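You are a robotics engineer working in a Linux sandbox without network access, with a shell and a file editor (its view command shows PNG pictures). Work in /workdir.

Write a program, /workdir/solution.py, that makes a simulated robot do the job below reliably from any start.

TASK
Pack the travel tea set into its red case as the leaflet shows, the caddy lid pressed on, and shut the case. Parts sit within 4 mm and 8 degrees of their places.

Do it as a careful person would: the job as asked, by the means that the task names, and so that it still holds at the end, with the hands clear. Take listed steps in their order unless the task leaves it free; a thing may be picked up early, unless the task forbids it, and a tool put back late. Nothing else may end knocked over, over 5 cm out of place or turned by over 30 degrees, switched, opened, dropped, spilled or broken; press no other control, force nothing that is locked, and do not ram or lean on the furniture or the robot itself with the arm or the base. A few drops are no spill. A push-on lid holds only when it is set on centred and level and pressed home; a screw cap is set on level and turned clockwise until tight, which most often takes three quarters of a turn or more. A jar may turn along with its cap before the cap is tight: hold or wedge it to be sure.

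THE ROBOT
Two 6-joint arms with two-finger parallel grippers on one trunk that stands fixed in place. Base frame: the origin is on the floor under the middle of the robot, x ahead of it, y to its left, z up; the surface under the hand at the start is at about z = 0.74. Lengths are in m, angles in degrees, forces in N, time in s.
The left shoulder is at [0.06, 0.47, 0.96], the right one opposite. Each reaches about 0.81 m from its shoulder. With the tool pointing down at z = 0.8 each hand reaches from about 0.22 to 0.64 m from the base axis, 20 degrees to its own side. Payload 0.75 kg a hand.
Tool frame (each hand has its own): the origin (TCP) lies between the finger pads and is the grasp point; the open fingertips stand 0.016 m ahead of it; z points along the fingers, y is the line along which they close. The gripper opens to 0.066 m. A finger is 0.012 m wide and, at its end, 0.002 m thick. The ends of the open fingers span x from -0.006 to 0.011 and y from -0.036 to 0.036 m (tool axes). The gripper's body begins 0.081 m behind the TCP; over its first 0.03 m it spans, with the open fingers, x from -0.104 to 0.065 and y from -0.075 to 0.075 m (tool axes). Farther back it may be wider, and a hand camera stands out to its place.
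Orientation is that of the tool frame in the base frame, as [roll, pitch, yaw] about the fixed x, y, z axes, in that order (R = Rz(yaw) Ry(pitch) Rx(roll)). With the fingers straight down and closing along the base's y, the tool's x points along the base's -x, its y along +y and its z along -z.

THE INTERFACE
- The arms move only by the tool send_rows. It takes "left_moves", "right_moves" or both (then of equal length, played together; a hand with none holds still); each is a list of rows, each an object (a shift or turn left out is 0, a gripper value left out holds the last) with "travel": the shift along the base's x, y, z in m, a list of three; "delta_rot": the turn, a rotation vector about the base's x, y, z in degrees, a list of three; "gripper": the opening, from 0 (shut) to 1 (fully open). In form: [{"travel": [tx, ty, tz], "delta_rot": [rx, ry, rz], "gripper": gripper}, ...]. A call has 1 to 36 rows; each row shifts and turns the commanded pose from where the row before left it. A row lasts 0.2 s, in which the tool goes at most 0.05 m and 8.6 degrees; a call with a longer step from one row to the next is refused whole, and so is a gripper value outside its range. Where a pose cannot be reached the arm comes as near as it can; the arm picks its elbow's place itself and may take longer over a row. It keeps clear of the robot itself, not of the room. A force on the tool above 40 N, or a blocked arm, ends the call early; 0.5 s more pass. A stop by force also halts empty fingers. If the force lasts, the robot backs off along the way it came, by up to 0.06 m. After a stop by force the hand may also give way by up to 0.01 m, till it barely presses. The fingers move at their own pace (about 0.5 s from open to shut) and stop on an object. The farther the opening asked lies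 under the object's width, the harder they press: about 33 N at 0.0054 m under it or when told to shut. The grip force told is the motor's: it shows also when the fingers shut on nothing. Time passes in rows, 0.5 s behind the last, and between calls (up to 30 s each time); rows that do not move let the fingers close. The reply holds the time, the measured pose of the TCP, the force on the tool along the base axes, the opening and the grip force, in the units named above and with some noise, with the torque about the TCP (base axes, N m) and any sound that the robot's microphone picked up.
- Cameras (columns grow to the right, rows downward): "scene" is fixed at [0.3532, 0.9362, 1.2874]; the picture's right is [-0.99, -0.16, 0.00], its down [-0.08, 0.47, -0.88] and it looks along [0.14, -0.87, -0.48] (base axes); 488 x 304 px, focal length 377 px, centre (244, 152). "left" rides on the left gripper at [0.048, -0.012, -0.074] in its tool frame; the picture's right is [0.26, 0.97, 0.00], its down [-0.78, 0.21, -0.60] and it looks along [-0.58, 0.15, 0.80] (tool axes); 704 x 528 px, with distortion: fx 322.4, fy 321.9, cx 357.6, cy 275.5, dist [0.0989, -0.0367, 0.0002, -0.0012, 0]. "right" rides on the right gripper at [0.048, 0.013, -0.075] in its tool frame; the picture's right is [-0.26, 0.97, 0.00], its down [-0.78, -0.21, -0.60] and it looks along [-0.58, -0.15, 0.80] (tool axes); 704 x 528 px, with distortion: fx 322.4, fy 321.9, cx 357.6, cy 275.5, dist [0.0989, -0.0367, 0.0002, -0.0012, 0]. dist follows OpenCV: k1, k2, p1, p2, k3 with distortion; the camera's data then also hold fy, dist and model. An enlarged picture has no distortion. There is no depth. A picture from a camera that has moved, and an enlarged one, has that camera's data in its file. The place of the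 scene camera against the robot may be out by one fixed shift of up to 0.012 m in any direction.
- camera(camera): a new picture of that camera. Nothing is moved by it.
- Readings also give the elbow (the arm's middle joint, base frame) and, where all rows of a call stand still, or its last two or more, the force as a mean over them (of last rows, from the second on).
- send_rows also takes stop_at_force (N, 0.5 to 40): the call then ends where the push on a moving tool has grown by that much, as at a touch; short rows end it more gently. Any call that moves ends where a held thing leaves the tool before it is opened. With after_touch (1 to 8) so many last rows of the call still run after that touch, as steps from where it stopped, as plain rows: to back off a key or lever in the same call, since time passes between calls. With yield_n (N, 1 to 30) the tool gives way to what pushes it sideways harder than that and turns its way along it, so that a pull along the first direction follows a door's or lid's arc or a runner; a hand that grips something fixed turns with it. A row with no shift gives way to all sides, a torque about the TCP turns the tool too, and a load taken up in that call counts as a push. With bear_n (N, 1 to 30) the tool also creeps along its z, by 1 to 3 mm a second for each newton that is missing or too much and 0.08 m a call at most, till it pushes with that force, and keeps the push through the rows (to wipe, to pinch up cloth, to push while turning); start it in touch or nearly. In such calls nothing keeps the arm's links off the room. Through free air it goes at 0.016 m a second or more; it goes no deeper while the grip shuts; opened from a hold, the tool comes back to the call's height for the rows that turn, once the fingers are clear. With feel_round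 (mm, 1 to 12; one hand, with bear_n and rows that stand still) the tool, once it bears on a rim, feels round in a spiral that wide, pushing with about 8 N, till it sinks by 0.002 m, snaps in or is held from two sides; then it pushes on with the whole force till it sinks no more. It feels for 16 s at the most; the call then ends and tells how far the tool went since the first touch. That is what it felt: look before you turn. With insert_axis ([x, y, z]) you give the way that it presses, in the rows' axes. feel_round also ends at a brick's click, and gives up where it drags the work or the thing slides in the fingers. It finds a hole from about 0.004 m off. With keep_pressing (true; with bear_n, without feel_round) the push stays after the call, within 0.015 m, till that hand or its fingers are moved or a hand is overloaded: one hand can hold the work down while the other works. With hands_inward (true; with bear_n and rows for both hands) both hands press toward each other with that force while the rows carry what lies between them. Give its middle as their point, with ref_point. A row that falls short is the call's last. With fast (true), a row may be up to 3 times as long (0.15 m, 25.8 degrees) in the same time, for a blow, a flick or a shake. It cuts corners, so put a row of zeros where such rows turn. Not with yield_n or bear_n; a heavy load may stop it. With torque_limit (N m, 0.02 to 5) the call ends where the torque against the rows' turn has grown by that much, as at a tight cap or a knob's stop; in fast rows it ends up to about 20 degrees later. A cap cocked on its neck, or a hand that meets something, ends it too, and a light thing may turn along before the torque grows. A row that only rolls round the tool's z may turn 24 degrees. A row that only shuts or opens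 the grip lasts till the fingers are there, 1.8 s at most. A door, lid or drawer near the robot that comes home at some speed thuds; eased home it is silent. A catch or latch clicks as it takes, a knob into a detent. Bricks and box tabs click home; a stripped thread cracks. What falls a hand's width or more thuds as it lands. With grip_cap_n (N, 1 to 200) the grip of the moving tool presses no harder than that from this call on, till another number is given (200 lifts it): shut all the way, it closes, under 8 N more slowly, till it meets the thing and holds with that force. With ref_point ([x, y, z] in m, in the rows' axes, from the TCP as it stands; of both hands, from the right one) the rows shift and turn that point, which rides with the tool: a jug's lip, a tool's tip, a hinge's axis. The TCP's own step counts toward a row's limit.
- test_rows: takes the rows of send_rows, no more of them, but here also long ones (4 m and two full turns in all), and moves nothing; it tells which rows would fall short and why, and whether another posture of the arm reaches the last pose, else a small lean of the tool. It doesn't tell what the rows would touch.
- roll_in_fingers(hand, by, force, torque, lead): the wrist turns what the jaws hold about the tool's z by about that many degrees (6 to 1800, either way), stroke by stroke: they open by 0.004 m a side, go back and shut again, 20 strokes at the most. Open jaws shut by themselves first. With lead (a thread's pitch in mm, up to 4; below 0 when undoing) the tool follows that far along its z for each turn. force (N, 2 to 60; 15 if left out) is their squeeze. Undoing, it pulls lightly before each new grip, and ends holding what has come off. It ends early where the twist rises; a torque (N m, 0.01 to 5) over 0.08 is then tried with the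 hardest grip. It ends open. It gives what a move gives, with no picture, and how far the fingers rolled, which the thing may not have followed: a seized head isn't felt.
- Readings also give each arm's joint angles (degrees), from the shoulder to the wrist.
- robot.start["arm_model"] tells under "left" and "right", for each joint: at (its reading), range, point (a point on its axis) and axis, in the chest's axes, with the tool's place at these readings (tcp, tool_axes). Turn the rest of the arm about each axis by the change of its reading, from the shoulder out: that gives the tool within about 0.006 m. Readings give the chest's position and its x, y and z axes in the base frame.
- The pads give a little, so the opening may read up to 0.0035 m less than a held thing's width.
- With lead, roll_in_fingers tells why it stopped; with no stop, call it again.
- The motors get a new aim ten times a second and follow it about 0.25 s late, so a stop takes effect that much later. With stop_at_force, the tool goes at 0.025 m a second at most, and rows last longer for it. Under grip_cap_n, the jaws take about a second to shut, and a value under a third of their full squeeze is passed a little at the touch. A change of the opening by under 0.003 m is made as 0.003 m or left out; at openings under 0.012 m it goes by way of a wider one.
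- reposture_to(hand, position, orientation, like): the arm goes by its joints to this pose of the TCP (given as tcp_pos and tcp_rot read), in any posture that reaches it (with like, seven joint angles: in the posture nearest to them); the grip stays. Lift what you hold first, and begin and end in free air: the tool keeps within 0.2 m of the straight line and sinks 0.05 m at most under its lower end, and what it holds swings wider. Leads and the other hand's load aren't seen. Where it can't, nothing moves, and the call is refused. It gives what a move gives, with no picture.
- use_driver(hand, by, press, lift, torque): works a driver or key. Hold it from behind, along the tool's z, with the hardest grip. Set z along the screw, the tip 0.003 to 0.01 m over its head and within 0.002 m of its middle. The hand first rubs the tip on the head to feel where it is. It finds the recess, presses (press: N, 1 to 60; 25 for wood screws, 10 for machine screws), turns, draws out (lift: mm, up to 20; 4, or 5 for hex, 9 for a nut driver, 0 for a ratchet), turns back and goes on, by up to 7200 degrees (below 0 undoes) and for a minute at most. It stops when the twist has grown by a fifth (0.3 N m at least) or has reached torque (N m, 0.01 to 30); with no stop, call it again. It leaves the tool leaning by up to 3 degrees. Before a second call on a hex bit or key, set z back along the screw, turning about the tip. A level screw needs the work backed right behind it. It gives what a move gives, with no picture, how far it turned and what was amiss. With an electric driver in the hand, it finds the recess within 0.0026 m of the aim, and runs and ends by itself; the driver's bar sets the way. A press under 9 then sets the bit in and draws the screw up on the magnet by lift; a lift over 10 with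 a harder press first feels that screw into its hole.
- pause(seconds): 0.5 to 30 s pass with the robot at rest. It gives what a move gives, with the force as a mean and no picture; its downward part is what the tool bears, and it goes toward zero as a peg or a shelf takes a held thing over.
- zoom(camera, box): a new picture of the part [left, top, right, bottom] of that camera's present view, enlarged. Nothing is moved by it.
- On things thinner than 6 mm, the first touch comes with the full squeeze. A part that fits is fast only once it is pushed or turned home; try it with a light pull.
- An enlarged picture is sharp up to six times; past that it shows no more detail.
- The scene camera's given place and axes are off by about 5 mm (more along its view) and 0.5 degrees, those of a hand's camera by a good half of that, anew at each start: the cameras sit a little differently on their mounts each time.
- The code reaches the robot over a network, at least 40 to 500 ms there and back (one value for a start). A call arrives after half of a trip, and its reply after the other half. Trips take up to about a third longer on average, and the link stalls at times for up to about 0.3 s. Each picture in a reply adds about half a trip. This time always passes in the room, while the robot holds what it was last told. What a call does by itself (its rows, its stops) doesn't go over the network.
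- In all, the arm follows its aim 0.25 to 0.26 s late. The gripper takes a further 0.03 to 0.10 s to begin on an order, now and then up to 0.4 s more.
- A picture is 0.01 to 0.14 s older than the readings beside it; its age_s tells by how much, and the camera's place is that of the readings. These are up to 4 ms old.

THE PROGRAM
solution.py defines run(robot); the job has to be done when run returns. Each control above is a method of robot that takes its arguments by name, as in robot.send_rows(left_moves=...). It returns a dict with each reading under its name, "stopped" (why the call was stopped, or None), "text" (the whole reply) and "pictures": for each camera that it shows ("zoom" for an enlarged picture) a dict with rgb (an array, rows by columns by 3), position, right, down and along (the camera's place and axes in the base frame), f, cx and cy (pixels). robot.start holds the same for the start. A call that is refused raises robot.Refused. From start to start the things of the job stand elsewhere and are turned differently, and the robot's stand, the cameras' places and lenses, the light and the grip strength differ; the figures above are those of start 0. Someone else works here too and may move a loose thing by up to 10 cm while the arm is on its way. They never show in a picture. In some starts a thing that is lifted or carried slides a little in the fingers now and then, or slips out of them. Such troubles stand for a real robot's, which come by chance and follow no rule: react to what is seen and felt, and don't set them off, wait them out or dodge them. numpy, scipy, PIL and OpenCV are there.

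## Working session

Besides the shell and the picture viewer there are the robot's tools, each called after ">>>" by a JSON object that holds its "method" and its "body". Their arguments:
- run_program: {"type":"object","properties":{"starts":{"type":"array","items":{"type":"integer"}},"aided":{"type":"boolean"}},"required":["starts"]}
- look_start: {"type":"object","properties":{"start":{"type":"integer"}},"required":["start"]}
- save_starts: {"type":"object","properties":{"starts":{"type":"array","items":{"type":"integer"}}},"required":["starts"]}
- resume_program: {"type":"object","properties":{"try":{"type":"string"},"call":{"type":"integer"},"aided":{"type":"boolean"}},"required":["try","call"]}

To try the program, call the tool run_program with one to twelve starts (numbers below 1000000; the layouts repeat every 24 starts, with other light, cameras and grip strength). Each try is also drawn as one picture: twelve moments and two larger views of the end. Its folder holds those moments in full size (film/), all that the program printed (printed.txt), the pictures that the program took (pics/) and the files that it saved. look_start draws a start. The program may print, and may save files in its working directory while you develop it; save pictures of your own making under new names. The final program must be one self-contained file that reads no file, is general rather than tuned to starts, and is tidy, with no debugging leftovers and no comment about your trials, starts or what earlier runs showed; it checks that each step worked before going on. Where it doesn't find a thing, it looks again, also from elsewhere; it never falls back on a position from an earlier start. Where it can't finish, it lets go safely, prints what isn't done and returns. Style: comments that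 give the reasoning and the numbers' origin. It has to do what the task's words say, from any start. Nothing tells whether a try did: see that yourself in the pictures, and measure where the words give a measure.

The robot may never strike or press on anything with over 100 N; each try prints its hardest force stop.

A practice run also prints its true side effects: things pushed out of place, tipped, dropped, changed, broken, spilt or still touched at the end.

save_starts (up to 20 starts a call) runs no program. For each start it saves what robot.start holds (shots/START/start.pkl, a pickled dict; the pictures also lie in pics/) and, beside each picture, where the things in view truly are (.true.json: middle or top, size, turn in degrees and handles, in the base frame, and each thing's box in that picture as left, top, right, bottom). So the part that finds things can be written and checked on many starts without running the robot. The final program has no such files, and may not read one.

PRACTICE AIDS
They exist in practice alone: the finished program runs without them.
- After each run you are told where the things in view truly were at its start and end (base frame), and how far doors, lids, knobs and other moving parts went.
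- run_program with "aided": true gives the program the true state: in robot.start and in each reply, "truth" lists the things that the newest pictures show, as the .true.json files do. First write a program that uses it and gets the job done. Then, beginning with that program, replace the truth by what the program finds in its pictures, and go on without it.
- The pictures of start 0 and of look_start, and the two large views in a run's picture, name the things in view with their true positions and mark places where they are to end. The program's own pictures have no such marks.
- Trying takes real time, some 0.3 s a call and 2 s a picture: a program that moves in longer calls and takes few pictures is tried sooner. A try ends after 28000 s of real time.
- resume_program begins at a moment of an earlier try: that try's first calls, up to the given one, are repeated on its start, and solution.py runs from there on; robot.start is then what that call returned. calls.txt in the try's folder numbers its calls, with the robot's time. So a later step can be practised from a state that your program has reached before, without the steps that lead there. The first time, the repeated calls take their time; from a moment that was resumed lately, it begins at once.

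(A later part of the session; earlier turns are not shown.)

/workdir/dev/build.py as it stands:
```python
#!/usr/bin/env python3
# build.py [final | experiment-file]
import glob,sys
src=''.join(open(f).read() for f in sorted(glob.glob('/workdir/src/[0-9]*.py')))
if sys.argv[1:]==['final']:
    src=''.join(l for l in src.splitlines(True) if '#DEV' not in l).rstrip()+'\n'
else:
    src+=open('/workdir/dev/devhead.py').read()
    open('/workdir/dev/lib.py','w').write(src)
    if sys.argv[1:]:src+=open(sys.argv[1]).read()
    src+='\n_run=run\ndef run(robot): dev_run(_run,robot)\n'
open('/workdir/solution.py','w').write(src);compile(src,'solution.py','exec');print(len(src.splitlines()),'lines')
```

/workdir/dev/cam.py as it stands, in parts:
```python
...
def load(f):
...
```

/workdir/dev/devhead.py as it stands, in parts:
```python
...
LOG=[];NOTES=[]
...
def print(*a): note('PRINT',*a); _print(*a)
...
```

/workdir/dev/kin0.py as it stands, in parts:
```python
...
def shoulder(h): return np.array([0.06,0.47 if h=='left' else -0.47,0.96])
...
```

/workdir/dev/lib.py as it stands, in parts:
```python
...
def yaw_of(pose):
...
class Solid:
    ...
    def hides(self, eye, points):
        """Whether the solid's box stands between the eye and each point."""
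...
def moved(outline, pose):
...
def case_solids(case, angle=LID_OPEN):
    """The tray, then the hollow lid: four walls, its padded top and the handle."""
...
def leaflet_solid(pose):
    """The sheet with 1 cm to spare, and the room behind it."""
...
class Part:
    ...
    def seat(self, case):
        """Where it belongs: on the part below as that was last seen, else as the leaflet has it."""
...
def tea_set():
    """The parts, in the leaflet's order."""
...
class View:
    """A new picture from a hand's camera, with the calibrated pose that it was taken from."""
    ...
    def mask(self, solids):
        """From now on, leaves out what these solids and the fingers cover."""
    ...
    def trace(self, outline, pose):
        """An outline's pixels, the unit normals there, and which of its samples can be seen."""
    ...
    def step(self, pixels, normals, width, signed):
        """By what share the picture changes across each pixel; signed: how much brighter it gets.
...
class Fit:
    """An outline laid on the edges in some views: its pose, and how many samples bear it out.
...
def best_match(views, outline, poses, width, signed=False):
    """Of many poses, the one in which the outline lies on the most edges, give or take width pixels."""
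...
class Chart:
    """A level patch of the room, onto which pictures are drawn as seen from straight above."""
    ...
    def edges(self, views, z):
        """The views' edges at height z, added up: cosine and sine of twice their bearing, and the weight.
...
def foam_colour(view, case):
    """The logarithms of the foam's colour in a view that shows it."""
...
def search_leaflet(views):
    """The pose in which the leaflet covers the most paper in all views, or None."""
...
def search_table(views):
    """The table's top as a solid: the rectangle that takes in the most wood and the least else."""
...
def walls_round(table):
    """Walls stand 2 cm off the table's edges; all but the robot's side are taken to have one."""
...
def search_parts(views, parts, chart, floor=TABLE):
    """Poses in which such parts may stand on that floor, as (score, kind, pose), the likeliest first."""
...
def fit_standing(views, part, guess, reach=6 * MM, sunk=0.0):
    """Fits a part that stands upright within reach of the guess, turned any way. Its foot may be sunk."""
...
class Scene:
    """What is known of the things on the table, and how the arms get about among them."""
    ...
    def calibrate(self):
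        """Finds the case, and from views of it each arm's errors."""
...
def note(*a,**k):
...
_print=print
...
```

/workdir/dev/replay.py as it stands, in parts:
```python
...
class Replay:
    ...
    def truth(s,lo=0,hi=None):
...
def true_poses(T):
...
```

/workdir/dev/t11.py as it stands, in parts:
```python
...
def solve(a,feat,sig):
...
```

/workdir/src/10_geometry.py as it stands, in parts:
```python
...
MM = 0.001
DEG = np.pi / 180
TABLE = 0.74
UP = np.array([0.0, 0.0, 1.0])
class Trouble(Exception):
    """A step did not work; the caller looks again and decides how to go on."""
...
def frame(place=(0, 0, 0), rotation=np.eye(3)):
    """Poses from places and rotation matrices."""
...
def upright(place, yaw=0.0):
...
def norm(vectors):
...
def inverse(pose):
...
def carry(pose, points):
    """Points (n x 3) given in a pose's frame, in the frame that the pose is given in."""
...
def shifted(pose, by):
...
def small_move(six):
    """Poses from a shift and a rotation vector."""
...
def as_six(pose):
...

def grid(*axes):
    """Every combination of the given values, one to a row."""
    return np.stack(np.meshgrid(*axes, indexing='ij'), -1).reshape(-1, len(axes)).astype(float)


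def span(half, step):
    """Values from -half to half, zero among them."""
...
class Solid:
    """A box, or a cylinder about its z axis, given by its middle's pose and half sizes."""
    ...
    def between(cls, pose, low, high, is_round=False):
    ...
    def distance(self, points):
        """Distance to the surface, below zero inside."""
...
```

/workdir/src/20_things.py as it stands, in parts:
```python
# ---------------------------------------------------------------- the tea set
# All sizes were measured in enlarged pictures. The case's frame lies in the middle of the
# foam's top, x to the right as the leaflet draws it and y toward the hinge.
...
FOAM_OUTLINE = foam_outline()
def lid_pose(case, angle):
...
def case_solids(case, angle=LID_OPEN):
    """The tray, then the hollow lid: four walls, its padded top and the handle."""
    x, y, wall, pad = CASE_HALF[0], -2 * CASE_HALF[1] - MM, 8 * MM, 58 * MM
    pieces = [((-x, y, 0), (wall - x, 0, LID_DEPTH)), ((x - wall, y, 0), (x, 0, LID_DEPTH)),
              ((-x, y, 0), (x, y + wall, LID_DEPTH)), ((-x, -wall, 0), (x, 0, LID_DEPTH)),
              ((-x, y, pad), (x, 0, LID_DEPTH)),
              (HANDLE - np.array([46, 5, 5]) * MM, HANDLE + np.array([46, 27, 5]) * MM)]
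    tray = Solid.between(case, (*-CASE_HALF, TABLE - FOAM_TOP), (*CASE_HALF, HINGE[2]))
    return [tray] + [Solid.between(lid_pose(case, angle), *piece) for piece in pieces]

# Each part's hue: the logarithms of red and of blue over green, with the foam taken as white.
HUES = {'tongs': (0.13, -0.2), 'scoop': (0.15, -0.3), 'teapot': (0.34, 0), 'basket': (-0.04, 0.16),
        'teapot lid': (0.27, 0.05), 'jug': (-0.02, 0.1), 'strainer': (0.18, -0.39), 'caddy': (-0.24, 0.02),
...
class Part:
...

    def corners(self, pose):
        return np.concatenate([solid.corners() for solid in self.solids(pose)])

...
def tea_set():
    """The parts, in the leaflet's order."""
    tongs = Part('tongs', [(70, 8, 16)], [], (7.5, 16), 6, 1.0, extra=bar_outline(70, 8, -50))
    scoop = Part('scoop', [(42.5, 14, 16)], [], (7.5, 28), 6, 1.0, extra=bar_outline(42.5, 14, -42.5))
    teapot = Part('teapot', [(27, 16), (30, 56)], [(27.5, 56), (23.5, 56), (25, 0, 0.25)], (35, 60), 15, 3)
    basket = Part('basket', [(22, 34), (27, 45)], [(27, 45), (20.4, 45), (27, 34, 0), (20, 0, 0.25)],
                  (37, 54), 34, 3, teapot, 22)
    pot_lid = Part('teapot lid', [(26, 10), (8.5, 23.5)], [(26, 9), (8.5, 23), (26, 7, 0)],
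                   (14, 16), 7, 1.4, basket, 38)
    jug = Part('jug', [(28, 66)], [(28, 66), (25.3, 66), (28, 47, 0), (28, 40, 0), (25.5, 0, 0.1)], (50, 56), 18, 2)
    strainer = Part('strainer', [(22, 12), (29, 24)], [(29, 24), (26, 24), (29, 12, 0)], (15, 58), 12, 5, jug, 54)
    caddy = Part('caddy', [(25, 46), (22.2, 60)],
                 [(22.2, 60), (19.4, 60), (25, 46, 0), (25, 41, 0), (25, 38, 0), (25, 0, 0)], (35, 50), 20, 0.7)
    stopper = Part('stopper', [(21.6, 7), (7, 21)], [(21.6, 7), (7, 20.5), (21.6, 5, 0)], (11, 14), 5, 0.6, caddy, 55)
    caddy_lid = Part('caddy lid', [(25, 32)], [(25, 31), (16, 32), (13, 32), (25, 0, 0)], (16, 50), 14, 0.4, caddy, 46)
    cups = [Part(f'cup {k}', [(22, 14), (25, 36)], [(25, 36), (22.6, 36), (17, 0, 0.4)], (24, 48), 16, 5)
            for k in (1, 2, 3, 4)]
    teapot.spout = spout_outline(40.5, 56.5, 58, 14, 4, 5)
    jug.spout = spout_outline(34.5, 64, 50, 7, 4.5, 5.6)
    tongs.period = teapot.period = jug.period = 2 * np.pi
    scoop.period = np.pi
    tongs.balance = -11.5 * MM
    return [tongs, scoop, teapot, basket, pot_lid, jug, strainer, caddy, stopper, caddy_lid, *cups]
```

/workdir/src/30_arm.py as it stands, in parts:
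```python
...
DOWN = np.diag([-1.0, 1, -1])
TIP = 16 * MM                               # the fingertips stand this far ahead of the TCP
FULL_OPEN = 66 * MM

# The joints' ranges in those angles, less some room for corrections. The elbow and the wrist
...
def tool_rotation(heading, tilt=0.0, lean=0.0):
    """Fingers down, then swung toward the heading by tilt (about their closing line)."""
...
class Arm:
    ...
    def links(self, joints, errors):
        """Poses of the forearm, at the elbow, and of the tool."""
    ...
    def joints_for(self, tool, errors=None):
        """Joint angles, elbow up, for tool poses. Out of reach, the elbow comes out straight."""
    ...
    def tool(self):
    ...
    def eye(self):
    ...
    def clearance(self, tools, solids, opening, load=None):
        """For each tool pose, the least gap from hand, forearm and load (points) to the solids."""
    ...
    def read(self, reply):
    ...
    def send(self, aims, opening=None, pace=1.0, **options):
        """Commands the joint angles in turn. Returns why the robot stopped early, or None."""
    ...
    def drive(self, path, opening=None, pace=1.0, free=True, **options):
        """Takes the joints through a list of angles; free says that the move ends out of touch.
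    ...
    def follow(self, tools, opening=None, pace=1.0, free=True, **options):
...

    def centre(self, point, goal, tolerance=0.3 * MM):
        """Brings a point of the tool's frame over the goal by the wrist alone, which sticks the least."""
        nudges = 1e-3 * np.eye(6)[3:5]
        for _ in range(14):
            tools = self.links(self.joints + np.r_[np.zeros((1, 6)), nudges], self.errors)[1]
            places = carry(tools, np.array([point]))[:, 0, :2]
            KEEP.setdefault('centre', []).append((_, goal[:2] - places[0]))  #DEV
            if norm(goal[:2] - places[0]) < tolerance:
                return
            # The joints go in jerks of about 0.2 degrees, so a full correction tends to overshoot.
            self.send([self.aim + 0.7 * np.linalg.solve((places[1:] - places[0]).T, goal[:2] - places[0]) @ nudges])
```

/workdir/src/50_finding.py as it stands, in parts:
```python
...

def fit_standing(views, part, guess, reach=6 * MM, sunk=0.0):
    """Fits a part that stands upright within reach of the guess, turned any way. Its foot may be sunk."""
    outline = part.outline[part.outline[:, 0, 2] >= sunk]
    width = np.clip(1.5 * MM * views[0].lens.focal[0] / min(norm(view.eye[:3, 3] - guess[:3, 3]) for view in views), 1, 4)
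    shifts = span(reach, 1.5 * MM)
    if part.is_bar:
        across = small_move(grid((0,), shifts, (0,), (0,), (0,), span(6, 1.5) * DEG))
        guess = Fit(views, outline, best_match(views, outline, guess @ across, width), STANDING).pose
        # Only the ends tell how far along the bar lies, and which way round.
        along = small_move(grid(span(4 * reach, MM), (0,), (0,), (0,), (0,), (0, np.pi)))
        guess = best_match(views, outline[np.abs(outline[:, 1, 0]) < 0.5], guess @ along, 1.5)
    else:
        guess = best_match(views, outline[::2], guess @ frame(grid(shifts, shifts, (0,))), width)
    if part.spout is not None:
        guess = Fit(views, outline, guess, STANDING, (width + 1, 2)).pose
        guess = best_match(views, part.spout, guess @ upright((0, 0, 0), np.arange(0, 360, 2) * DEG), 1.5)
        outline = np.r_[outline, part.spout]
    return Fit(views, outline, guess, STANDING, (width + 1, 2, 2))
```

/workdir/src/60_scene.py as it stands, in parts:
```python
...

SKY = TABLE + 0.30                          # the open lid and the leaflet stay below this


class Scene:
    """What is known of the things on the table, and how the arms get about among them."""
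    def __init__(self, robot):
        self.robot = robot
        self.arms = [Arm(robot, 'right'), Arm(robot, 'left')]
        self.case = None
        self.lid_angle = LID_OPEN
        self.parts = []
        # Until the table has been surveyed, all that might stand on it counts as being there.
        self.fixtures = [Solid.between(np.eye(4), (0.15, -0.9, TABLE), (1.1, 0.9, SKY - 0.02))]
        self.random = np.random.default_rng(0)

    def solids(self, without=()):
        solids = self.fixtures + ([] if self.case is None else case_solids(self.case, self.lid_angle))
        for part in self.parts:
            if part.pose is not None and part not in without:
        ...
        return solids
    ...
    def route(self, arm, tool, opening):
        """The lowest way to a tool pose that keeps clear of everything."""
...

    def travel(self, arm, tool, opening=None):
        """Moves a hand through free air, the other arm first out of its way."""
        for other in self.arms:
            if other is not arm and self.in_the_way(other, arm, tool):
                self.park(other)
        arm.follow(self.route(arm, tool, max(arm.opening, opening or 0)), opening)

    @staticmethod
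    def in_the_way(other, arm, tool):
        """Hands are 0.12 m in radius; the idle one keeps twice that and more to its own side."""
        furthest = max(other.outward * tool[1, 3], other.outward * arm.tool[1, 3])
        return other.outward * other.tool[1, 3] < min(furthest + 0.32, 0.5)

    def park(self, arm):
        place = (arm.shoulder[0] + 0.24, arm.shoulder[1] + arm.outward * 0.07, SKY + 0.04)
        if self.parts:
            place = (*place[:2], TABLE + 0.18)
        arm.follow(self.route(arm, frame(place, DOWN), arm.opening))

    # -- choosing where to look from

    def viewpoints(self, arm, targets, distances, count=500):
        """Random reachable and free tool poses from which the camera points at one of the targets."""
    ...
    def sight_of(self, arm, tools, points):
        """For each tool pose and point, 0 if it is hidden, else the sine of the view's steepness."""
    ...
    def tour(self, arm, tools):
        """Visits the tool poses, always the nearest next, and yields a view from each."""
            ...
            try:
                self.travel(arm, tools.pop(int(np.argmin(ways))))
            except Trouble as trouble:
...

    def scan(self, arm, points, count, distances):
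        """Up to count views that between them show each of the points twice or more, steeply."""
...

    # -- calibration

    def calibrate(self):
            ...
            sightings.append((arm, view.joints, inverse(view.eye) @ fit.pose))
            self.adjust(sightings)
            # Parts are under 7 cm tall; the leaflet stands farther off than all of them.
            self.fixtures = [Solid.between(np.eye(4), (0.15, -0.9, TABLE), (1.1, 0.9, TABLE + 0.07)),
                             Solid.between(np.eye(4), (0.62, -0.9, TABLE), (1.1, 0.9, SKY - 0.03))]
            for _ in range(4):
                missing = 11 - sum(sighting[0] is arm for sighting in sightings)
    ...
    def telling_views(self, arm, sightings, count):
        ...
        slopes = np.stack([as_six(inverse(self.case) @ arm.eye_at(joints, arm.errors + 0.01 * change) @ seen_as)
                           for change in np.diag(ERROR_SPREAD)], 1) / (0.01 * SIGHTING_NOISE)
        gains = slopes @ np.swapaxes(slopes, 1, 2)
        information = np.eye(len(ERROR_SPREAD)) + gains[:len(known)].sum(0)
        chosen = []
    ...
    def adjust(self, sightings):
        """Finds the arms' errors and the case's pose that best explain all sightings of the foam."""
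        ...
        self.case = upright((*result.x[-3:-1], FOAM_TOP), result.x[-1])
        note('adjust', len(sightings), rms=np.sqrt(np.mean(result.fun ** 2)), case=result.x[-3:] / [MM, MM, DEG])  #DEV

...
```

```bash
cd /workdir && python3 - <<'E'
p='src/60_scene.py';s=open(p).read()
s=s.replace('''        self.parts = []
        # Until the table has been surveyed, all that might stand on it counts as being there.
        self.fixtures = [Solid.between(np.eye(4), (0.15, -0.9, TABLE), (1.1, 0.9, SKY - 0.02))]
''','''        self.parts = tea_set()
        # Until the table has been surveyed, all that might stand on it counts as being there,
        # and the hands keep within the width of the robot's own stand.
        self.fixtures = [Solid.between(np.eye(4), (0.15, -0.9, TABLE), (1.1, 0.9, SKY - 0.02))]
        self.table = Solid.between(np.eye(4), (0.2, -0.6, 0), (0.85, 0.6, 2))
''')
s=s.replace('''        solids = self.fixtures + ([] if self.case is None else case_solids(self.case, self.lid_angle))
''','''        solids = self.fixtures + walls_round(self.table)
        if self.case is not None:
            tray, *lid = case_solids(self.case, self.lid_angle)
            solids += [tray] * ('tray' not in without) + lid * ('lid' not in without)
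''')
a=s.index('    def travel(');b=s.index('    # -- choosing where')
s=s[:a]+'''    def travel(self, arm, tool, opening=None):
        """Moves a hand through free air, the other arm first out of its way."""
        for other in self.arms:
            if other is not arm and self.in_the_way(other, arm, tool):
                self.park(other)
        arm.follow(self.route(arm, tool, max(arm.opening, opening or 0)), opening, 0.6 if arm.held else 1.0)

    @staticmethod
    def in_the_way(other, arm, tool):
        """Hands are 0.12 m in radius; the idle one keeps twice that and more to its own side."""
        furthest = max(other.outward * tool[1, 3], other.outward * arm.tool[1, 3])
        return other.outward * other.tool[1, 3] < min(furthest + 0.32, 0.45)

    def park(self, arm):
        """Draws the hand back to before its own shoulder."""
        tools = frame(grid((arm.shoulder[0] + 0.24,), (arm.shoulder[1],), (TABLE + 0.18, SKY + 0.04)), DOWN)
        low_is_free = arm.clearance(tools, self.solids(), arm.opening)[0] > 0.03
        arm.follow(self.route(arm, tools[0 if low_is_free else 1], arm.opening))

'''+s[b:]
a=s.index('    def scan(');b=s.index('    # -- calibration')
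s=s[:a]+'''    def scan(self, arm, points, count, distances, earlier=()):
        """Up to count views that, with the earlier ones, show each point twice or more, steeply."""
        def worth_of(who, poses):
            ranges = norm((poses @ inverse(who.tool) @ who.eye)[:, None, :3, 3] - points)
            return self.sight_of(who, poses, points) ** 2 * np.minimum(1, 0.35 / ranges)

        tools = self.viewpoints(arm, points, distances, 2500) if len(points) else []
        if len(tools) == 0:
            return []
        eyes, worth = (tools @ inverse(arm.tool) @ arm.eye)[:, :3, 3], worth_of(arm, tools)
        # Views that need little twist of the wrist are quicker to reach.
        ease = 1 - 0.12 * np.abs(arm.joints_for(tools)[:, 5] - arm.joints[5])
        covered, chosen = sum((worth_of(view.arm, view.tool[None])[0] for view in earlier), np.zeros(len(points))), []
        for _ in range(count):
            chosen.append(int(np.argmax(ease * (worth @ np.exp(-2 * covered)))))
            covered += worth[chosen[-1]]
            ease = ease * np.minimum(1, norm(eyes - eyes[chosen[-1]]) / 0.07)   # apart, they give depth
        return list(self.tour(arm, tools[sorted(set(chosen))]))

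    # -- finding things

    def look_round(self, earlier):
        """Views of the whole table from both hands, most of all of what the earlier ones missed."""
        points = grid(np.arange(0.22, 0.82, 0.035), span(0.65, 0.035), (TABLE + 0.02,))
        tray, *lid = case_solids(self.case, self.lid_angle)
        points = points[tray.distance(points) > 0.01]
        return [view.mask(lid) for arm in self.arms[::-1]
                for view in self.scan(arm, points[arm.outward * (points[:, 1] - self.case[1, 3]) > -0.03],
                                      7, (0.25, 0.5), earlier)]

    def survey(self):
        """Finds the table's edges, the leaflet and all parts."""
        views = []
        for _ in range(4):
            views += self.look_round(views)
            self.table, leaflet = search_table(views), search_leaflet(views)
            self.identify(views, Chart((0.18, -0.75), (0.9, 0.7), 1.5 * MM))
            missing = [part.name for part in self.parts if part.pose is None]
            if leaflet is not None:
                self.fixtures = [leaflet_solid(leaflet)] + [LOW_THINGS] * bool(missing)
                if not missing:
                    return
        raise Trouble('not found: ' + ', '.join(missing or ['leaflet']))

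    def identify(self, views, chart):
        """Gives each part whose place isn't known the likeliest find that no other part stands on."""
        finds = []
        for score, kind, pose in search_parts(views, [part for part in self.parts if part.pose is None], chart):
            fit = fit_standing(views, next(part for part in self.parts if part.kind == kind), pose)
            finds.append((score * fit.share, kind, fit.pose))
            note('find', kind, score, fit.share, fit.pose[:3, 3] / MM)  #DEV
        for score, kind, pose in sorted(finds, key=lambda find: -find[0]):
            wanted = [part for part in self.parts if part.kind == kind and part.pose is None]
            taken = case_solids(self.case)[:1] + [solid for part in self.parts if part.pose is not None
                                                  for solid in part.solids()]
            if wanted and score > 0.1 and min(solid.distance(pose[:3, 3] + 0.01 * UP) for solid in taken) > 7 * MM:
                wanted[0].pose = pose
                note('taken', kind, score)  #DEV

'''+s[b:]
s=s.replace('''SKY = TABLE + 0.30                          # the open lid and the leaflet stay below this
''','''SKY = TABLE + 0.30                          # the open lid and the leaflet stay below this
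LOW_THINGS = Solid.between(np.eye(4), (0.15, -0.9, TABLE), (1.1, 0.9, TABLE + 0.07))    # wherever the parts stand
SIGHTING_NOISE = np.array([0.25 * MM] * 3 + [0.07 * DEG] * 3)   # mostly the readings' rounding
''')
s=s[:s.rindex('\n\nSIGHTING_NOISE')]
s=s.replace('''            # Parts are under 7 cm tall; the leaflet stands farther off than all of them.
            self.fixtures = [Solid.between(np.eye(4), (0.15, -0.9, TABLE), (1.1, 0.9, TABLE + 0.07)),
                             Solid.between(np.eye(4), (0.62, -0.9, TABLE), (1.1, 0.9, SKY - 0.03))]
''','''            whites = [foam_colour(view, fit.pose)]
            # Of tall things only the leaflet is left, which stands behind the parts.
            self.fixtures = [LOW_THINGS, Solid.between(np.eye(4), (0.62, -0.9, TABLE), (1.1, 0.9, SKY - 0.03))]
''')
s=s.replace('''                        self.adjust(sightings)
            if sum(sighting[0] is arm for sighting in sightings) < 6:
''','''                        self.adjust(sightings)
                        whites.append(foam_colour(view, fit.pose))
            arm.white = np.median(whites, 0)
            if len(whites) < 6:
''')
s=s.replace("self.travel(arm, tools.pop(int(np.argmin(ways))))","self.travel(arm, tools.pop(int(np.argmin(ways))), None if arm.held else FULL_OPEN)")
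s=s.replace("        note('adjust'","        if len(sightings) % 11 == 0: note('adjust'")
open(p,'w').write(s)

p='src/10_geometry.py';s=open(p).read()
s=s.replace('''def grid(*axes):''','''def straight(start, end, step):
    """Poses from after start up to end, evenly spaced; a turn counts by a lever of 0.2 m."""
    six = as_six(inverse(start) @ end)
    count = int(max(norm(six[:3]), 0.2 * norm(six[3:])) / step) + 1
    return start @ small_move(np.outer(np.arange(1, count + 1) / count, six))


def grid(*axes):''')
open(p,'w').write(s)

p='src/30_arm.py';s=open(p).read()
s=s.replace('''FULL_OPEN = 66 * MM
''','''PAD = np.array([3.9 * MM, 0, TIP])          # the middle between their edges, which are what grips
FULL_OPEN = 66 * MM
''')
a=s.index('    def centre(')
s=s[:a]+'''    def glide(self, tool, step=8 * MM, free=True, **options):
        """Moves in a straight line, by one step in 0.2 s."""
        self.follow(straight(self.tool, tool, step), free=free, **options)

    def place_of(self, point):
        return carry(self.tool, np.array([point]))[0]

    def settle(self, tool, tolerance):
        """Glides to a pose, and on till the fingertips are there."""
        for _ in range(4):
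            self.glide(tool)
            if norm(self.place_of(PAD) - carry(tool, PAD[None])[0]) < tolerance:
                break
        note('settle', _, (self.place_of(PAD) - carry(tool, PAD[None])[0]) / MM)  #DEV

    def centre(self, point, goal, tolerance):
        """Brings a point of the tool's frame to where the shoulder alone can lower it on the goal.

        That is done by the wrist, which sticks the least.
        """
        nudges = 1e-3 * np.eye(6)[[1, 3, 4]]
        for _ in range(14):
            places = carry(self.links(self.joints + np.r_[np.zeros((1, 6)), nudges], self.errors)[1], point[None])[:, 0]
            slopes = places[1:] - places[0]
            wrist = np.linalg.solve(slopes.T, goal - places[0])[1:]
            off = wrist @ slopes[1:]
            off -= slopes[0] * off[2] / slopes[0, 2]
            if norm(off) < tolerance:
                break
            # The joints go in jerks of about 0.2 degrees, so a full correction tends to overshoot.
            self.send([self.aim + 0.7 * wrist @ nudges[1:]])
        note('centre', _, off[:2] / MM)  #DEV
        self.sag = self.aim - self.joints

    def lower(self, point, z):
        """Lowers a point of the tool's frame to the height z, by the shoulder alone."""
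        place = self.place_of(point)
        goal = self.joints + np.eye(6)[1] * (place[2] - z) / norm((place - self.shoulder)[:2])
        self.drive(np.linspace(self.joints, goal, 4)[1:], free=False)

    def relax(self):
        """Takes back whatever the arm presses with."""
        self.send([self.joints + self.sag])

    def set_fingers(self, opening):
        self.send([self.aim, self.aim], opening)
'''
open(p,'w').write(s)
E
cat > src/70_planning.py <<'E'


# ---------------------------------------------------------------- choosing grips

HOVER = 22 * MM                             # how far above a thing the hand stops to look


def grips_for(part):
    """Tool poses, in the part's frame, in which it can be held, and how awkward each is."""
    tilts = span(45, 5) * DEG
    if part.is_bar:
        # Leaning fingers take a bar across its diagonal, of whose height 11 mm can be used.
        leans = span(1, 0.25) * np.arctan(11 * MM / part.width)
        ways = grid(np.arange(0, part.period - DEG, np.pi), tilts, leans, span(0.4, 0.4) * part.radius)
    elif part.spout is not None:
        ways = grid(np.r_[span(55, 5), span(55, 5) + 180] * DEG, tilts, (0,), (0,))     # fingers off the spout
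    else:
        ways = grid((0,), tilts, (0,), (0,))
    heading, tilt, lean, along = ways.T
    # On a bar's flat side the lower end of a tilted fingertip counts, not its middle.
    places = np.c_[part.balance + along, 0 * along, part.grip_z + part.is_bar * 4 * MM * np.abs(np.sin(tilt))]
    # With a little tilt the camera sees both the foot of the part and what is under it.
    awkward = ((tilt - 10 * DEG) / (30 * DEG)) ** 2 + np.abs(lean) * part.width / (4 * MM) + np.abs(along) / 0.03
    return frame(places, tool_rotation(heading, tilt, lean)) @ frame(-PAD), awkward


def opening_for(part):
    return min(part.width + 11 * MM, FULL_OPEN)


class Planner(Scene):
    """Chooses which hand takes a part and how, and where to set it down for another grip."""

    def strain(self, arm, part, pose, grips):
        """For each grip, how cramped it is with the part at that pose, infinite if it can't be done.

        The part may be turned in any way that leaves it looking the same; the best turns are returned too.
        """
        turns = upright((0, 0, 0), np.arange(0, 359 * DEG, part.period or 10 * DEG))
        tools = (pose @ turns @ grips[:, None]).reshape(-1, 4, 4)
        above = shifted(tools, (max(part.height - part.grip_z, part.depth) + HOVER) * UP)
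        leeway = np.minimum(arm.leeway(tools), arm.leeway(above))
        strain = np.full(len(tools), np.inf)
        near = leeway > 0
        if near.any():
            solids = self.solids(without=[part] + self.supports(part, pose))
            room = np.minimum(*(arm.clearance(some[near], solids, opening_for(part)) for some in (tools, above)))
            twist = np.abs(arm.joints_for(tools[near])[:, 5])
            strain[near] = np.where(room < 2 * MM, np.inf, 3 * np.maximum(1 - room / (12 * MM), 0) ** 2
                                    + 2 * np.maximum(1 - leeway[near] / (15 * DEG), 0) ** 2 + 0.15 * twist)
        strain = strain.reshape(len(grips), -1)
        return strain.min(1), turns[strain.argmin(1)]

    def supports(self, part, pose):
        """What a part at that pose stands in or on."""
        if norm((pose - part.seat(self.case))[:2, 3]) > 0.02:
            return []
        return ['tray'] if part.below is None else [part.below] + self.supports(part.below, pose)

    def grips_at(self, part, pose, is_seat=False):
        """For each arm and each of the part's grips, what it costs at that pose."""
        grips, awkward = grips_for(part)
        if is_seat:                         # a leaning finger would meet the foam
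            awkward = np.where(np.abs(grips[:, 2, 1]) > 0.01, np.inf, awkward)
        return np.array([awkward + self.strain(arm, part, pose, grips)[0] for arm in self.arms])

    def stopover(self, part, arm, grips, costs):
        """The free place on the table from which a part gets to its seat best, brought in one of these grips.

        Returns the whole cost, the grip's number and the part's pose there.
        """
        onward = self.grips_at(part, part.seat(self.case), is_seat=True)
        choices = [np.argsort(row)[:min(np.isfinite(row).sum(), 25 if part.period else 3)] for row in onward]
        all_grips = grips_for(part)[0]
        places = grid(np.arange(0.22, 0.7, 0.01), span(0.5, 0.01), (TABLE + 0.01,))
        room = np.min([solid.distance(places) for solid in self.solids(without=[part])]
                      + [-self.table.distance(places)], 0) - part.radius
        ranges = np.array([norm((places - who.shoulder)[:, :2]) for who in self.arms])
        # Beyond 0.56 m from a shoulder the hand has to tilt more and more.
        stretch = np.maximum(ranges - 0.56, 0) / 0.1
        takers = [k for k, choice in enumerate(choices) if len(choice)]
        if not takers:
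            raise Trouble(f'neither hand can reach the place for the {part.name}')
        hassle = 2 * np.maximum(1 - room / 0.04, 0) + norm(places - part.pose[:3, 3]) + norm(
            places - part.seat(self.case)[:3, 3])
        promise = hassle + stretch[self.arms.index(arm)] ** 2 + stretch[takers].min(0) ** 2
        promise += self.random.uniform(0, 1.5, len(places)) + np.where(room > 12 * MM, 0, np.inf)
        best = (np.inf, 0, None)
        for tried, k in enumerate(np.argsort(promise)[:min(np.isfinite(promise).sum(), 500)]):
            if tried > (150 if part.period else 40) and np.isfinite(best[0]):
                break
            pose = upright((*places[k, :2], TABLE), self.random.uniform(-np.pi, np.pi))
            there = costs + self.strain(arm, part, pose, grips)[0] + hassle[k]
            if there.min() + onward.min() < best[0]:
                away = min((onward[t, choices[t]] + self.strain(self.arms[t], part, pose, all_grips[choices[t]])[0]).min()
                           for t in takers)
                best = min(best, (there.min() + away, there.argmin(), pose), key=lambda plan: plan[0])
        return best

    def plan(self, part):
        """The arm and the grip with which to take a part, and a stopover's pose if it needs one."""
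        grips, awkward = grips_for(part)
        taking = self.grips_at(part, part.pose)
        direct = taking + self.grips_at(part, part.seat(self.case), is_seat=True) - awkward
        plans = [(costs.min(), arm, costs.argmin(), None) for arm, costs in zip(self.arms, direct)]
        for arm, costs in zip(self.arms, taking):
            if costs.min() + 2 < direct.min():          # a second grip counts as 2
                some = np.argsort(costs)[:min(np.isfinite(costs).sum(), 40 if part.period else 12)]
                cost, k, pose = self.stopover(part, arm, grips[some], costs[some])
                plans.append((cost + 2, arm, some[k], pose))
        cost, arm, k, stopover = min(plans, key=lambda plan: plan[0])
        if not np.isfinite(cost):
            raise Trouble(f'neither hand can get at the {part.name}')
        note('plan', part.name, arm.side, cost=cost, direct=direct.min(), grip=Rotation.from_matrix(grips[k][:3, :3] @ DOWN).as_euler('ZYX', degrees=True) * [1, -1, 1], via=None if stopover is None else stopover[:2, 3])  #DEV
        return arm, self.strain(arm, part, part.pose, grips[k:k + 1])[1][0] @ grips[k], stopover
E
cd dev && python3 build.py x1.py && cat > t35.py <<'E'
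from replay import *
import sys,warnings;warnings.simplefilter('ignore')
lib.ECHO=1
for n in map(int,sys.argv[1:]):
    R=Replay(f'008_start{n}');a,b=R.keep['survey'];sc=R.scene;sc.__class__=Planner
    A=[R.view(i).mask(case_solids(sc.case)[1:]) for i in R.calls if a<=i<b]
    sc.table=search_table(A);T=R.truth(0,b)
    t=[t for t in T if t['name']=='leaflet'][0];sc.fixtures=[leaflet_solid(upright((*t['centre'][:2],TABLE),t['yaw']*DEG)@frame((0,-.0965,0)))]
    for k,q in sorted(true_poses(T),key=lambda kq:-kq[1][1,3]):
        next(p for p in sc.parts if p.kind==k and p.pose is None).pose=q
    for p in sc.parts:
        t0=time.time()
        try:
            for _ in range(3):
                arm,g,via=sc.plan(p)
                if via is None:break
                p.pose=via
        except Trouble as e:lib._print(e)
        p.pose=p.seat(sc.case);p.packed=True
        if time.time()-t0>3:lib._print('   t',time.time()-t0)
E
python3 t35.py 0 5 16
```

```text
1431 lines
[0] plan tongs left cost=3.49 direct=3.49 grip=[0.,10.,0.] via=None
[0] plan scoop right cost=0.33 direct=0.33 grip=[0.,10.,0.] via=None
[0] plan teapot right cost=0.52 direct=0.52 grip=[145.,20.,0.] via=None
[0] plan basket left cost=0.26 direct=0.26 grip=[0.,25.,0.] via=None
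neither hand can get at the teapot lid
[0] plan jug left cost=3.10 direct=3.10 grip=[30.,40.,-0.] via=None
[0] plan strainer right cost=0.01 direct=0.01 grip=[0.,10.,0.] via=None
[0] plan caddy right cost=2.49 direct=2.49 grip=[0.,45.,0.] via=None
[0] plan stopper left cost=3.87 direct=inf grip=[0.,10.,0.] via=[0.31,0.1]
[0] plan stopper right cost=0.14 direct=0.14 grip=[0.,20.,0.] via=None
[0] plan caddy lid right cost=0.36 direct=0.36 grip=[0.,-0.,0.] via=None
[0] plan cup 1 left cost=0.01 direct=0.01 grip=[0.,10.,0.] via=None
[0] plan cup 2 left cost=0.06 direct=0.06 grip=[0.,15.,0.] via=None
[0] plan cup 3 right cost=0.13 direct=0.13 grip=[0.,-0.,0.] via=None
[0] plan cup 4 right cost=0.08 direct=0.08 grip=[0.,5.,0.] via=None
[0] plan tongs left cost=1.56 direct=1.56 grip=[0.,15.,0.] via=None
[0] plan scoop right cost=0.49 direct=0.49 grip=[0.,5.,0.] via=None
[0] plan teapot right cost=2.63 direct=2.63 grip=[135.,45.,0.] via=None
   t 3.4843432903289795
[0] plan basket left cost=0.33 direct=0.33 grip=[0.,20.,0.] via=None
[0] plan teapot lid right cost=2.29 direct=2.29 grip=[0.,45.,0.] via=None
[0] plan jug left cost=2.05 direct=2.05 grip=[35.,35.,-0.] via=None
[0] plan strainer right cost=0.70 direct=0.70 grip=[0.,30.,0.] via=None
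[0] plan caddy left cost=2.69 direct=3.13 grip=[0.,5.,0.] via=[0.31,0.01]
[0] plan caddy right cost=0.06 direct=0.06 grip=[0.,15.,0.] via=None
[0] plan stopper left cost=2.83 direct=inf grip=[0.,5.,0.] via=[0.33,0.01]
[0] plan stopper right cost=0.03 direct=0.03 grip=[0.,15.,0.] via=None
[0] plan caddy lid right cost=0.20 direct=0.20 grip=[0.,15.,0.] via=None
[0] plan cup 1 left cost=0.01 direct=0.01 grip=[0.,10.,0.] via=None
[0] plan cup 2 left cost=0.16 direct=0.16 grip=[0.,15.,0.] via=None
[0] plan cup 3 right cost=3.77 direct=3.77 grip=[0.,40.,0.] via=None
[0] plan cup 4 right cost=0.04 direct=0.04 grip=[0.,5.,0.] via=None
[0] plan tongs left cost=0.35 direct=0.35 grip=[0.,10.,0.] via=None
[0] plan scoop right cost=0.56 direct=0.56 grip=[0.,15.,0.] via=None
[0] plan teapot right cost=0.36 direct=0.36 grip=[155.,15.,0.] via=None
[0] plan basket left cost=0.05 direct=0.05 grip=[0.,15.,0.] via=None
[0] plan teapot lid right cost=0.32 direct=0.32 grip=[0.,15.,0.] via=None
[0] plan jug left cost=0.81 direct=0.81 grip=[35.,30.,0.] via=None
[0] plan strainer right cost=0.12 direct=0.12 grip=[0.,-0.,0.] via=None
[0] plan caddy left cost=5.14 direct=inf grip=[0.,25.,0.] via=[0.28,0.13]
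[0] plan caddy right cost=0.36 direct=0.36 grip=[0.,20.,0.] via=None
[0] plan stopper left cost=3.30 direct=3.30 grip=[0.,45.,0.] via=None
neither hand can get at the caddy lid
[0] plan cup 1 left cost=0.02 direct=0.02 grip=[0.,10.,0.] via=None
[0] plan cup 2 left cost=0.02 direct=0.02 grip=[0.,10.,0.] via=None
[0] plan cup 3 right cost=0.14 direct=0.14 grip=[0.,-0.,0.] via=None
[0] plan cup 4 right cost=0.08 direct=0.08 grip=[0.,10.,0.] via=None
```

```bash
cd /workdir && cat > src/80_packing.py <<'E'


# ---------------------------------------------------------------- packing

class Packer(Planner):
    """Moves the parts, looking before and after each step."""

    # -- seeing things again

    def hide(self, view, outline, pose, without):
        """Masks whatever stands between the camera and an outline."""
        points = carry(pose, outline[:, 0])
        return view.mask([solid for solid in self.solids(without) if solid.hides(view.eye[:3, 3], points).any()])

    def see_held(self, view):
        """Finds how the part lies in the fingers, where it may have slid or swung."""
        arm, part = view.arm, view.arm.held
        if arm.opening < part.width - 7 * MM:
            raise Trouble(f'the {part.name} is not in the fingers')
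        pad = view.tool @ frame(PAD)
        in_pad = frame(-PAD) @ arm.hold
        outline = moved(part.edges(), in_pad)
        fits = []
        for reach in (1, 3):
            moves = small_move(grid(span(3 * reach, 1) * MM, (0,), span(4 * reach, 1) * MM,
                                    (0,), span(9 * reach, 1.5) * DEG, (0,)))
            guess = best_match([view.mask([])], outline[::2], pad @ moves, 2)
            fits.append(Fit([view], outline, guess, [2 * MM] * 3 + [2 * DEG, 5 * DEG, 2 * DEG], (4, 3, 2, 2)))
            if fits[-1].share > 0.6:
                break
        fit = max(fits, key=lambda fit: fit.hits)
        shown('held', view, outline, fit, as_six(inverse(pad) @ fit.pose))  #DEV
        if fit.share < 0.35:
            raise Trouble(f'the {part.name} cannot be made out in the fingers')
        part.pose = fit.pose @ in_pad
        arm.hold = inverse(view.tool) @ part.pose

    def see_case(self, view):
        """Finds the foam as this camera sees it from here; what is packed goes along with it."""
        level = upright(self.case[:3, 3], yaw_of(self.case))
        fit = Fit([self.hide(view, FOAM_OUTLINE, level, ['tray'])], FOAM_OUTLINE, level,
                  [3 * MM, 3 * MM, 0.5 * MM, 0.1 * DEG, 0.1 * DEG, DEG], (12, 8, 5, 3, 2), signed=True)
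        shown('case', view, FOAM_OUTLINE, fit, as_six(inverse(level) @ fit.pose))  #DEV
        if fit.hits < 15 or fit.share < 0.4:
            raise Trouble('the case is not where it was')
        for part in self.parts:
            if part.packed:
                part.pose = fit.pose @ inverse(self.case) @ part.pose
        self.case = fit.pose

    def see_standing(self, view, part):
        """Finds a part on the table, near where it was."""
        fit = fit_standing([self.hide(view, part.outline, part.pose, [part])], part, part.pose)
        shown(part.name, view, part.edges(), fit, as_six(inverse(part.pose) @ fit.pose))  #DEV
        if fit.share < 0.4 or fit.hits < 20:
            raise Trouble(f'the {part.name} is not where it was')
        part.pose = fit.pose

    def see_seated(self, view, part, spread):
        """Finds a part in or near its seat. Returns the fit."""
        outline = part.edges(sunk=True)
        self.hide(view, outline, part.pose, [part] + self.supports(part, part.pose))
        shifts = span(2 * spread, MM)
        guess = best_match([view], outline[::2], part.pose @ frame(grid(shifts, shifts, shifts)), 1.5)
        fit = Fit([view], outline, guess, [spread] * 3 + [spread / 0.06] * 3, (3, 2, 2))
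        shown(part.name, view, outline, fit, as_six(inverse(part.seat(self.case)) @ fit.pose))  #DEV
        return fit

    # -- taking and leaving

    def take(self, arm, part, grip):
        planned = part.pose
        clear = part.height - part.grip_z + 5 * MM
        self.travel(arm, shifted(planned @ grip, (clear + HOVER) * UP), opening_for(part))
        self.see_standing(View(arm), part)
        if norm(part.corners(part.pose) - part.corners(planned)).max() > 8 * MM:
            raise Trouble(f'the {part.name} has moved')
        arm.settle(shifted(part.pose @ grip, clear * UP), 1.5 * MM)
        arm.settle(part.pose @ grip, 1.2 * MM)
        self.see_standing(View(arm), part)
        arm.set_fingers(part.width - 10 * MM)           # far enough under its width for the full squeeze
        note('opening', arm.opening / MM, 'width', part.width / MM)  #DEV
        arm.held, arm.hold = part, inverse(arm.tool) @ part.pose
        arm.hold[1, 3] -= carry(arm.hold, np.array([(part.balance, 0, part.grip_z)]))[0, 1]    # the fingers centre it
        arm.glide(shifted(arm.tool, HOVER * UP))
        self.see_held(View(arm))

    def carry_over(self, arm, pose, height):
        """Brings the held part above a pose. Returns the turn, if any, that it is best set down with."""
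        strain, turns = self.strain(arm, arm.held, pose, inverse(arm.hold)[None])
        if not np.isfinite(strain[0]):
            raise Trouble(f'the {arm.held.name} cannot be set down as it is held')
        self.travel(arm, shifted(pose @ turns[0] @ inverse(arm.hold), height * UP))
        return turns[0]

    def let_go(self, arm):
        """Opens the fingers and lifts them off. Returns a view from there."""
        part = arm.held
        arm.relax()
        arm.set_fingers(opening_for(part))
        part.pose, arm.held = arm.tool @ arm.hold, None
        arm.glide(shifted(arm.tool, (part.height - part.grip_z + HOVER) * UP))
        return View(arm)

    def set_aside(self, arm, pose):
        part = arm.held
        pose = pose @ self.carry_over(arm, pose, HOVER)
        self.see_held(View(arm))
        arm.glide(shifted(pose @ inverse(arm.hold), 5 * MM * UP))
        arm.glide(shifted(pose @ inverse(arm.hold), -3 * MM * UP), 2 * MM, free=False)
        note('aside', ((arm.tool @ arm.hold)[:3, 3] - pose[:3, 3]) / MM)  #DEV
        view = self.let_go(arm)
        part.pose = upright((*part.pose[:2, 3], TABLE), yaw_of(part.pose))
        self.see_standing(view, part)

    def take_aim(self, arm):
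        """One picture of the held part and its seat: most errors are the same for both, and drop out."""
        view, below = View(arm), arm.held.below
        self.see_held(view)
        self.see_case(view)
        if below is not None:
            fit = self.see_seated(view, below, 0.5 * MM)
            if fit.hits > 25 and fit.share > 0.5:
                below.pose = fit.pose

    def seat(self, arm):
        part = arm.held
        spin = self.carry_over(arm, part.seat(self.case), part.depth + HOVER)

        def tool_at(height):
            return shifted(part.seat(self.case) @ spin @ inverse(arm.hold), height * UP)

        def height():
            return (arm.tool @ arm.hold - part.seat(self.case))[2, 3]

        for _ in range(6):
            self.take_aim(arm)
            arm.settle(tool_at(part.depth + 3 * MM), 1.5 * MM)
            mouth = part.seat(self.case)[:3, 3] + part.depth * part.seat(self.case)[:3, 2]
            arm.centre(arm.hold[:3, 3], mouth, np.clip(part.play / 3, 0.25 * MM, MM))
            arm.lower(arm.hold[:3, 3], mouth[2] - 4 * MM)
            note('entered', (height() - part.depth) / MM, (arm.place_of(arm.hold[:3, 3]) - mouth) / MM)  #DEV
            if height() < part.depth - 1.5 * MM:
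                break
            arm.glide(tool_at(part.depth + HOVER / 2))
        else:
            raise Trouble(f'the {part.name} does not go in')
        arm.glide(tool_at(-2 * MM), 4 * MM, free=False)
        note('down', height() / MM)  #DEV
        view = self.let_go(arm)
        self.see_case(view)
        part.pose = part.seat(self.case) @ spin
        fit = self.see_seated(view, part, 2 * MM)
        part.pose, part.packed = fit.pose, True

    def pack(self, part):
        for _ in range(3):
            arm, grip, stopover = self.plan(part)
            self.take(arm, part, grip)
            if stopover is None:
                return self.seat(arm)
            self.set_aside(arm, stopover)
E
python3 - <<'E'
p='/workdir/src/20_things.py';s=open(p).read()
s=s.replace('''    def corners(self, pose):''','''    def edges(self, sunk=False):
        """Its outline with the spout; sunk leaves out what its seat covers."""
        outline = self.outline if self.spout is None else np.r_[self.outline, self.spout]
        return outline[outline[:, 0, 2] >= sunk * self.depth]

    def corners(self, pose):''')
s=s.replace("[], (7.5, 16)","[], (8, 16)").replace("[], (7.5, 28)","[], (8, 28)").replace("(25, 0, 0)], (16, 50)","(25, 0, 0)], (20, 50)")
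s=s.replace("    return [tray] + [Solid.between(lid_pose(case, angle), *piece) for piece in pieces]\n\n#","    return [tray] + [Solid.between(lid_pose(case, angle), *piece) for piece in pieces]\n\n\n#")
open(p,'w').write(s)
p='/workdir/src/50_finding.py';s=open(p).read()
s=s.replace('''reach=6 * MM, sunk=0.0):
    """Fits a part that stands upright within reach of the guess, turned any way. Its foot may be sunk."""
    outline = part.outline[part.outline[:, 0, 2] >= sunk]
''','''reach=6 * MM):
    """Fits a part that stands upright within reach of the guess, turned any way."""
    outline = part.outline
''').replace('''        outline = np.r_[outline, part.spout]
    return Fit(views, outline, guess''','''    return Fit(views, part.edges(), guess''')
open(p,'w').write(s)
E
cat >> dev/devhead.py <<'E'
KEEP={'snap':{},'fits':[]};SC=[]
def state_of(sc):
    ix=lambda p:None if p is None else sc.parts.index(p)
    return pickle.loads(pickle.dumps(dict(case=sc.case,lid=sc.lid_angle,table=vars(sc.table),fixtures=[vars(f) for f in sc.fixtures],
      parts=[{k:v for k,v in vars(p).items() if k in('pose','packed','offset','name')} for p in sc.parts],
      arms=[{**{k:v for k,v in vars(a).items() if k not in('robot','lens')},'held':ix(a.held)} for a in sc.arms])))
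def restore(sc,st):
    sc.case,sc.lid_angle=st['case'],st['lid'];sc.table=Solid(**st['table']);sc.fixtures=[Solid(**f) for f in st['fixtures']]
    for p,d in zip(sc.parts,st['parts']):p.pose,p.packed=d['pose'],d['packed']
    for a,d in zip(sc.arms,st['arms']):vars(a).update(d);a.held=None if d['held'] is None else sc.parts[d['held']]
_si=Scene.__init__
def _sinit(s,robot): _si(s,robot);SC[:]=[s]
Scene.__init__=_sinit
_vi=View.__init__
def _vinit(s,arm):
    _vi(s,arm);s.call=len(LOG)-1
    if LOG:KEEP['snap'][s.call]=state_of(SC[0])
View.__init__=_vinit
def mark(label): KEEP['snap'][label]=state_of(SC[0]);KEEP.setdefault('marks',{})[label]=len(LOG);note('=====',label,'t',next((o['clock'] for n,k,o in LOG[::-1] if 'clock' in o),0))
def shown(label,view,outline,fit,six):
    KEEP['fits'].append((view.call,label,outline[:,0].astype('f4')[view.trace(outline,fit.pose)[2]],fit.pose,fit.hits,fit.share))
    note('  see',label,f'{fit.hits}/{fit.seen}',np.round(six/([MM]*3+[DEG]*3),1))
def resumed(cls,robot,folder,label):
    st,_,keep=pickle.load(open(f'/workdir/runs/{folder}/log.pkl','rb'))
    for p in st['pictures'].values():p['rgb']=np.zeros((528,704,3))
    now=robot.start;robot.start=robot._r.start=st;sc=cls(robot);restore(sc,keep['snap'][label])
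    return sc
E
cat > dev/x6.py <<'E'
def run(robot):
    sc=Packer(robot);sc.calibrate();mark('calibrated');sc.survey()
    cups=sc.parts[-4:]
    for c,p in zip(cups,sorted((c.pose for c in cups),key=lambda p:(inverse(sc.case)@p)[0,3])):c.pose=p
    for part in sc.parts:
        mark(part.name)
        try:sc.pack(part)
        except Trouble as t:
            print(t)
            if any(a.held for a in sc.arms):break
    mark('packed')
E
python3 dev/build.py dev/x6.py
```

```text
1614 lines
```

>>> {"method": "run_program", "body": {"starts": [4,9], "aided": true}}

```text
start 4: the program ran to its end; ended at 513 s after 248 calls; force stops 0; side effects: tea pot lid is still touched; picture: runs/013_start4/film.png
truly, at the start (base frame, m): tea case middle [0.41, -0.06, 0.756], turned -90.0 degrees; clay teapot middle [0.435, -0.472, 0.769], turned -164.0 degrees; infuser basket middle [0.527, 0.176, 0.762], turned 121.0 degrees; teapot lid middle [0.581, -0.265, 0.752], turned 152.0 degrees; porcelain jug middle [0.263, 0.16, 0.774], turned 84.0 degrees; brass strainer middle [0.341, -0.269, 0.752], turned 79.0 degrees; small tea caddy middle [0.346, 0.151, 0.77], turned 91.0 degrees; caddy stopper middle [0.44, 0.141, 0.75], turned 148.0 degrees; small tea cup middle [0.315, 0.362, 0.758], turned -157.0 degrees; small tea cup middle [0.36, 0.246, 0.758], turned 20.0 degrees; small tea cup middle [0.423, -0.309, 0.758], turned -15.0 degrees; small tea cup middle [0.325, -0.462, 0.758], turned 95.0 degrees; bamboo tongs middle [0.448, 0.31, 0.748], turned -102.0 degrees; bamboo scoop middle [0.552, -0.426, 0.748], turned 40.0 degrees; caddy lid middle [0.292, -0.383, 0.756], turned -122.0 degrees; tea case lid middle [0.603, -0.06, 0.874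], turned to 102.0 degrees (shut 0.0, open 102.0)
truly, at the end (base frame, m): tea case middle [0.411, -0.059, 0.756], turned -90.0 degrees; clay teapot middle [0.462, 0.039, 0.783], turned -91.0 degrees; infuser basket middle [0.469, 0.038, 0.798], turned 101.0 degrees; teapot lid middle [0.472, 0.037, 0.86], turned 156.0 degrees; porcelain jug middle [0.263, 0.16, 0.774], turned 84.0 degrees; small tea caddy middle [0.346, 0.151, 0.77], turned 91.0 degrees; caddy stopper middle [0.44, 0.141, 0.75], turned 148.0 degrees; small tea cup middle [0.315, 0.362, 0.758], turned -157.0 degrees; small tea cup middle [0.36, 0.246, 0.758], turned 20.0 degrees; small tea cup middle [0.423, -0.309, 0.758], turned -15.0 degrees; bamboo tongs middle [0.408, -0.002, 0.771], turned -90.0 degrees; bamboo scoop middle [0.405, -0.15, 0.771], turned 90.0 degrees; tea case lid middle [0.604, -0.059, 0.874], turned to 102.0 degrees (shut 0.0, open 102.0); leaflet middle [0.737, 0.307, 0.873], turned -91.0 degrees
truly, parts that move: tea case lid turns from 0 (shut) to 102 (open) degrees: 102 at the start, 102 to 102 on the way, 102 at the end
the case is not where it was

start 9: the program ran to its end; ended at 517 s after 263 calls; force stops 0; side effects: tea plug on the floor; picture: runs/013_start9/film.png
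truly, at the start (base frame, m): tea case middle [0.428, -0.062, 0.756], turned -88.0 degrees; clay teapot middle [0.314, -0.326, 0.769], turned -32.0 degrees; infuser basket middle [0.535, 0.142, 0.762], turned -2.0 degrees; teapot lid middle [0.346, -0.591, 0.752], turned -105.0 degrees; porcelain jug middle [0.298, 0.36, 0.774], turned -100.0 degrees; brass strainer middle [0.408, -0.297, 0.752], turned -7.0 degrees; small tea caddy middle [0.384, 0.251, 0.77], turned 32.0 degrees; caddy stopper middle [0.302, 0.241, 0.75], turned -9.0 degrees; small tea cup middle [0.422, 0.164, 0.758], turned 3.0 degrees; small tea cup middle [0.478, 0.386, 0.758], turned 0.0 degrees; small tea cup middle [0.575, -0.306, 0.758], turned 99.0 degrees; small tea cup middle [0.306, -0.454, 0.758], turned -121.0 degrees; bamboo tongs middle [0.579, 0.291, 0.748], turned 77.0 degrees; bamboo scoop middle [0.428, -0.402, 0.748], turned 71.0 degrees; caddy lid middle [0.512, -0.43, 0.756], turned 108.0 degrees; tea case lid middle [0.622, -0.056, 0.874], turned to 102.0 degrees (shut 0.0, open 102.0)
truly, at the end (base frame, m): tea case middle [0.425, -0.062, 0.756], turned -88.0 degrees; clay teapot middle [0.314, -0.326, 0.769], turned -32.0 degrees; infuser basket middle [0.48, 0.039, 0.776], turned 50.0 degrees; teapot lid middle [0.48, 0.04, 0.804], turned 42.0 degrees; porcelain jug middle [0.298, 0.36, 0.774], turned -100.0 degrees; brass strainer middle [0.479, -0.053, 0.768], turned 57.0 degrees; small tea caddy middle [0.27, 0.118, 0.77], turned 4.0 degrees; small tea cup middle [0.422, 0.164, 0.758], turned 3.0 degrees; small tea cup middle [0.478, 0.386, 0.758], turned 0.0 degrees; small tea cup middle [0.575, -0.306, 0.758], turned 99.0 degrees; small tea cup middle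 [0.306, -0.454, 0.758], turned -121.0 degrees; bamboo tongs middle [0.42, -0.004, 0.771], turned -88.0 degrees; bamboo scoop middle [0.415, -0.464, 0.748], turned 71.0 degrees; caddy lid middle [0.512, -0.43, 0.756], turned 108.0 degrees
truly, parts that move: tea case lid turns from 0 (shut) to 102 (open) degrees: 102 at the start, 102 to 102 on the way, 102 at the end
the scoop is not where it was
the teapot has moved
the jug has moved
the caddy is not where it was
the stopper is not where it was
the right arm stopped in row 2 (right hand): the arm was blocked (hand on the robot's body); the commanded pose is now the measured one
the left arm stopped in row 10 (left hand): the arm was blocked (arm near the robot's body); the commanded pose is now the measured one
the cup 2 is not in the fingers
```

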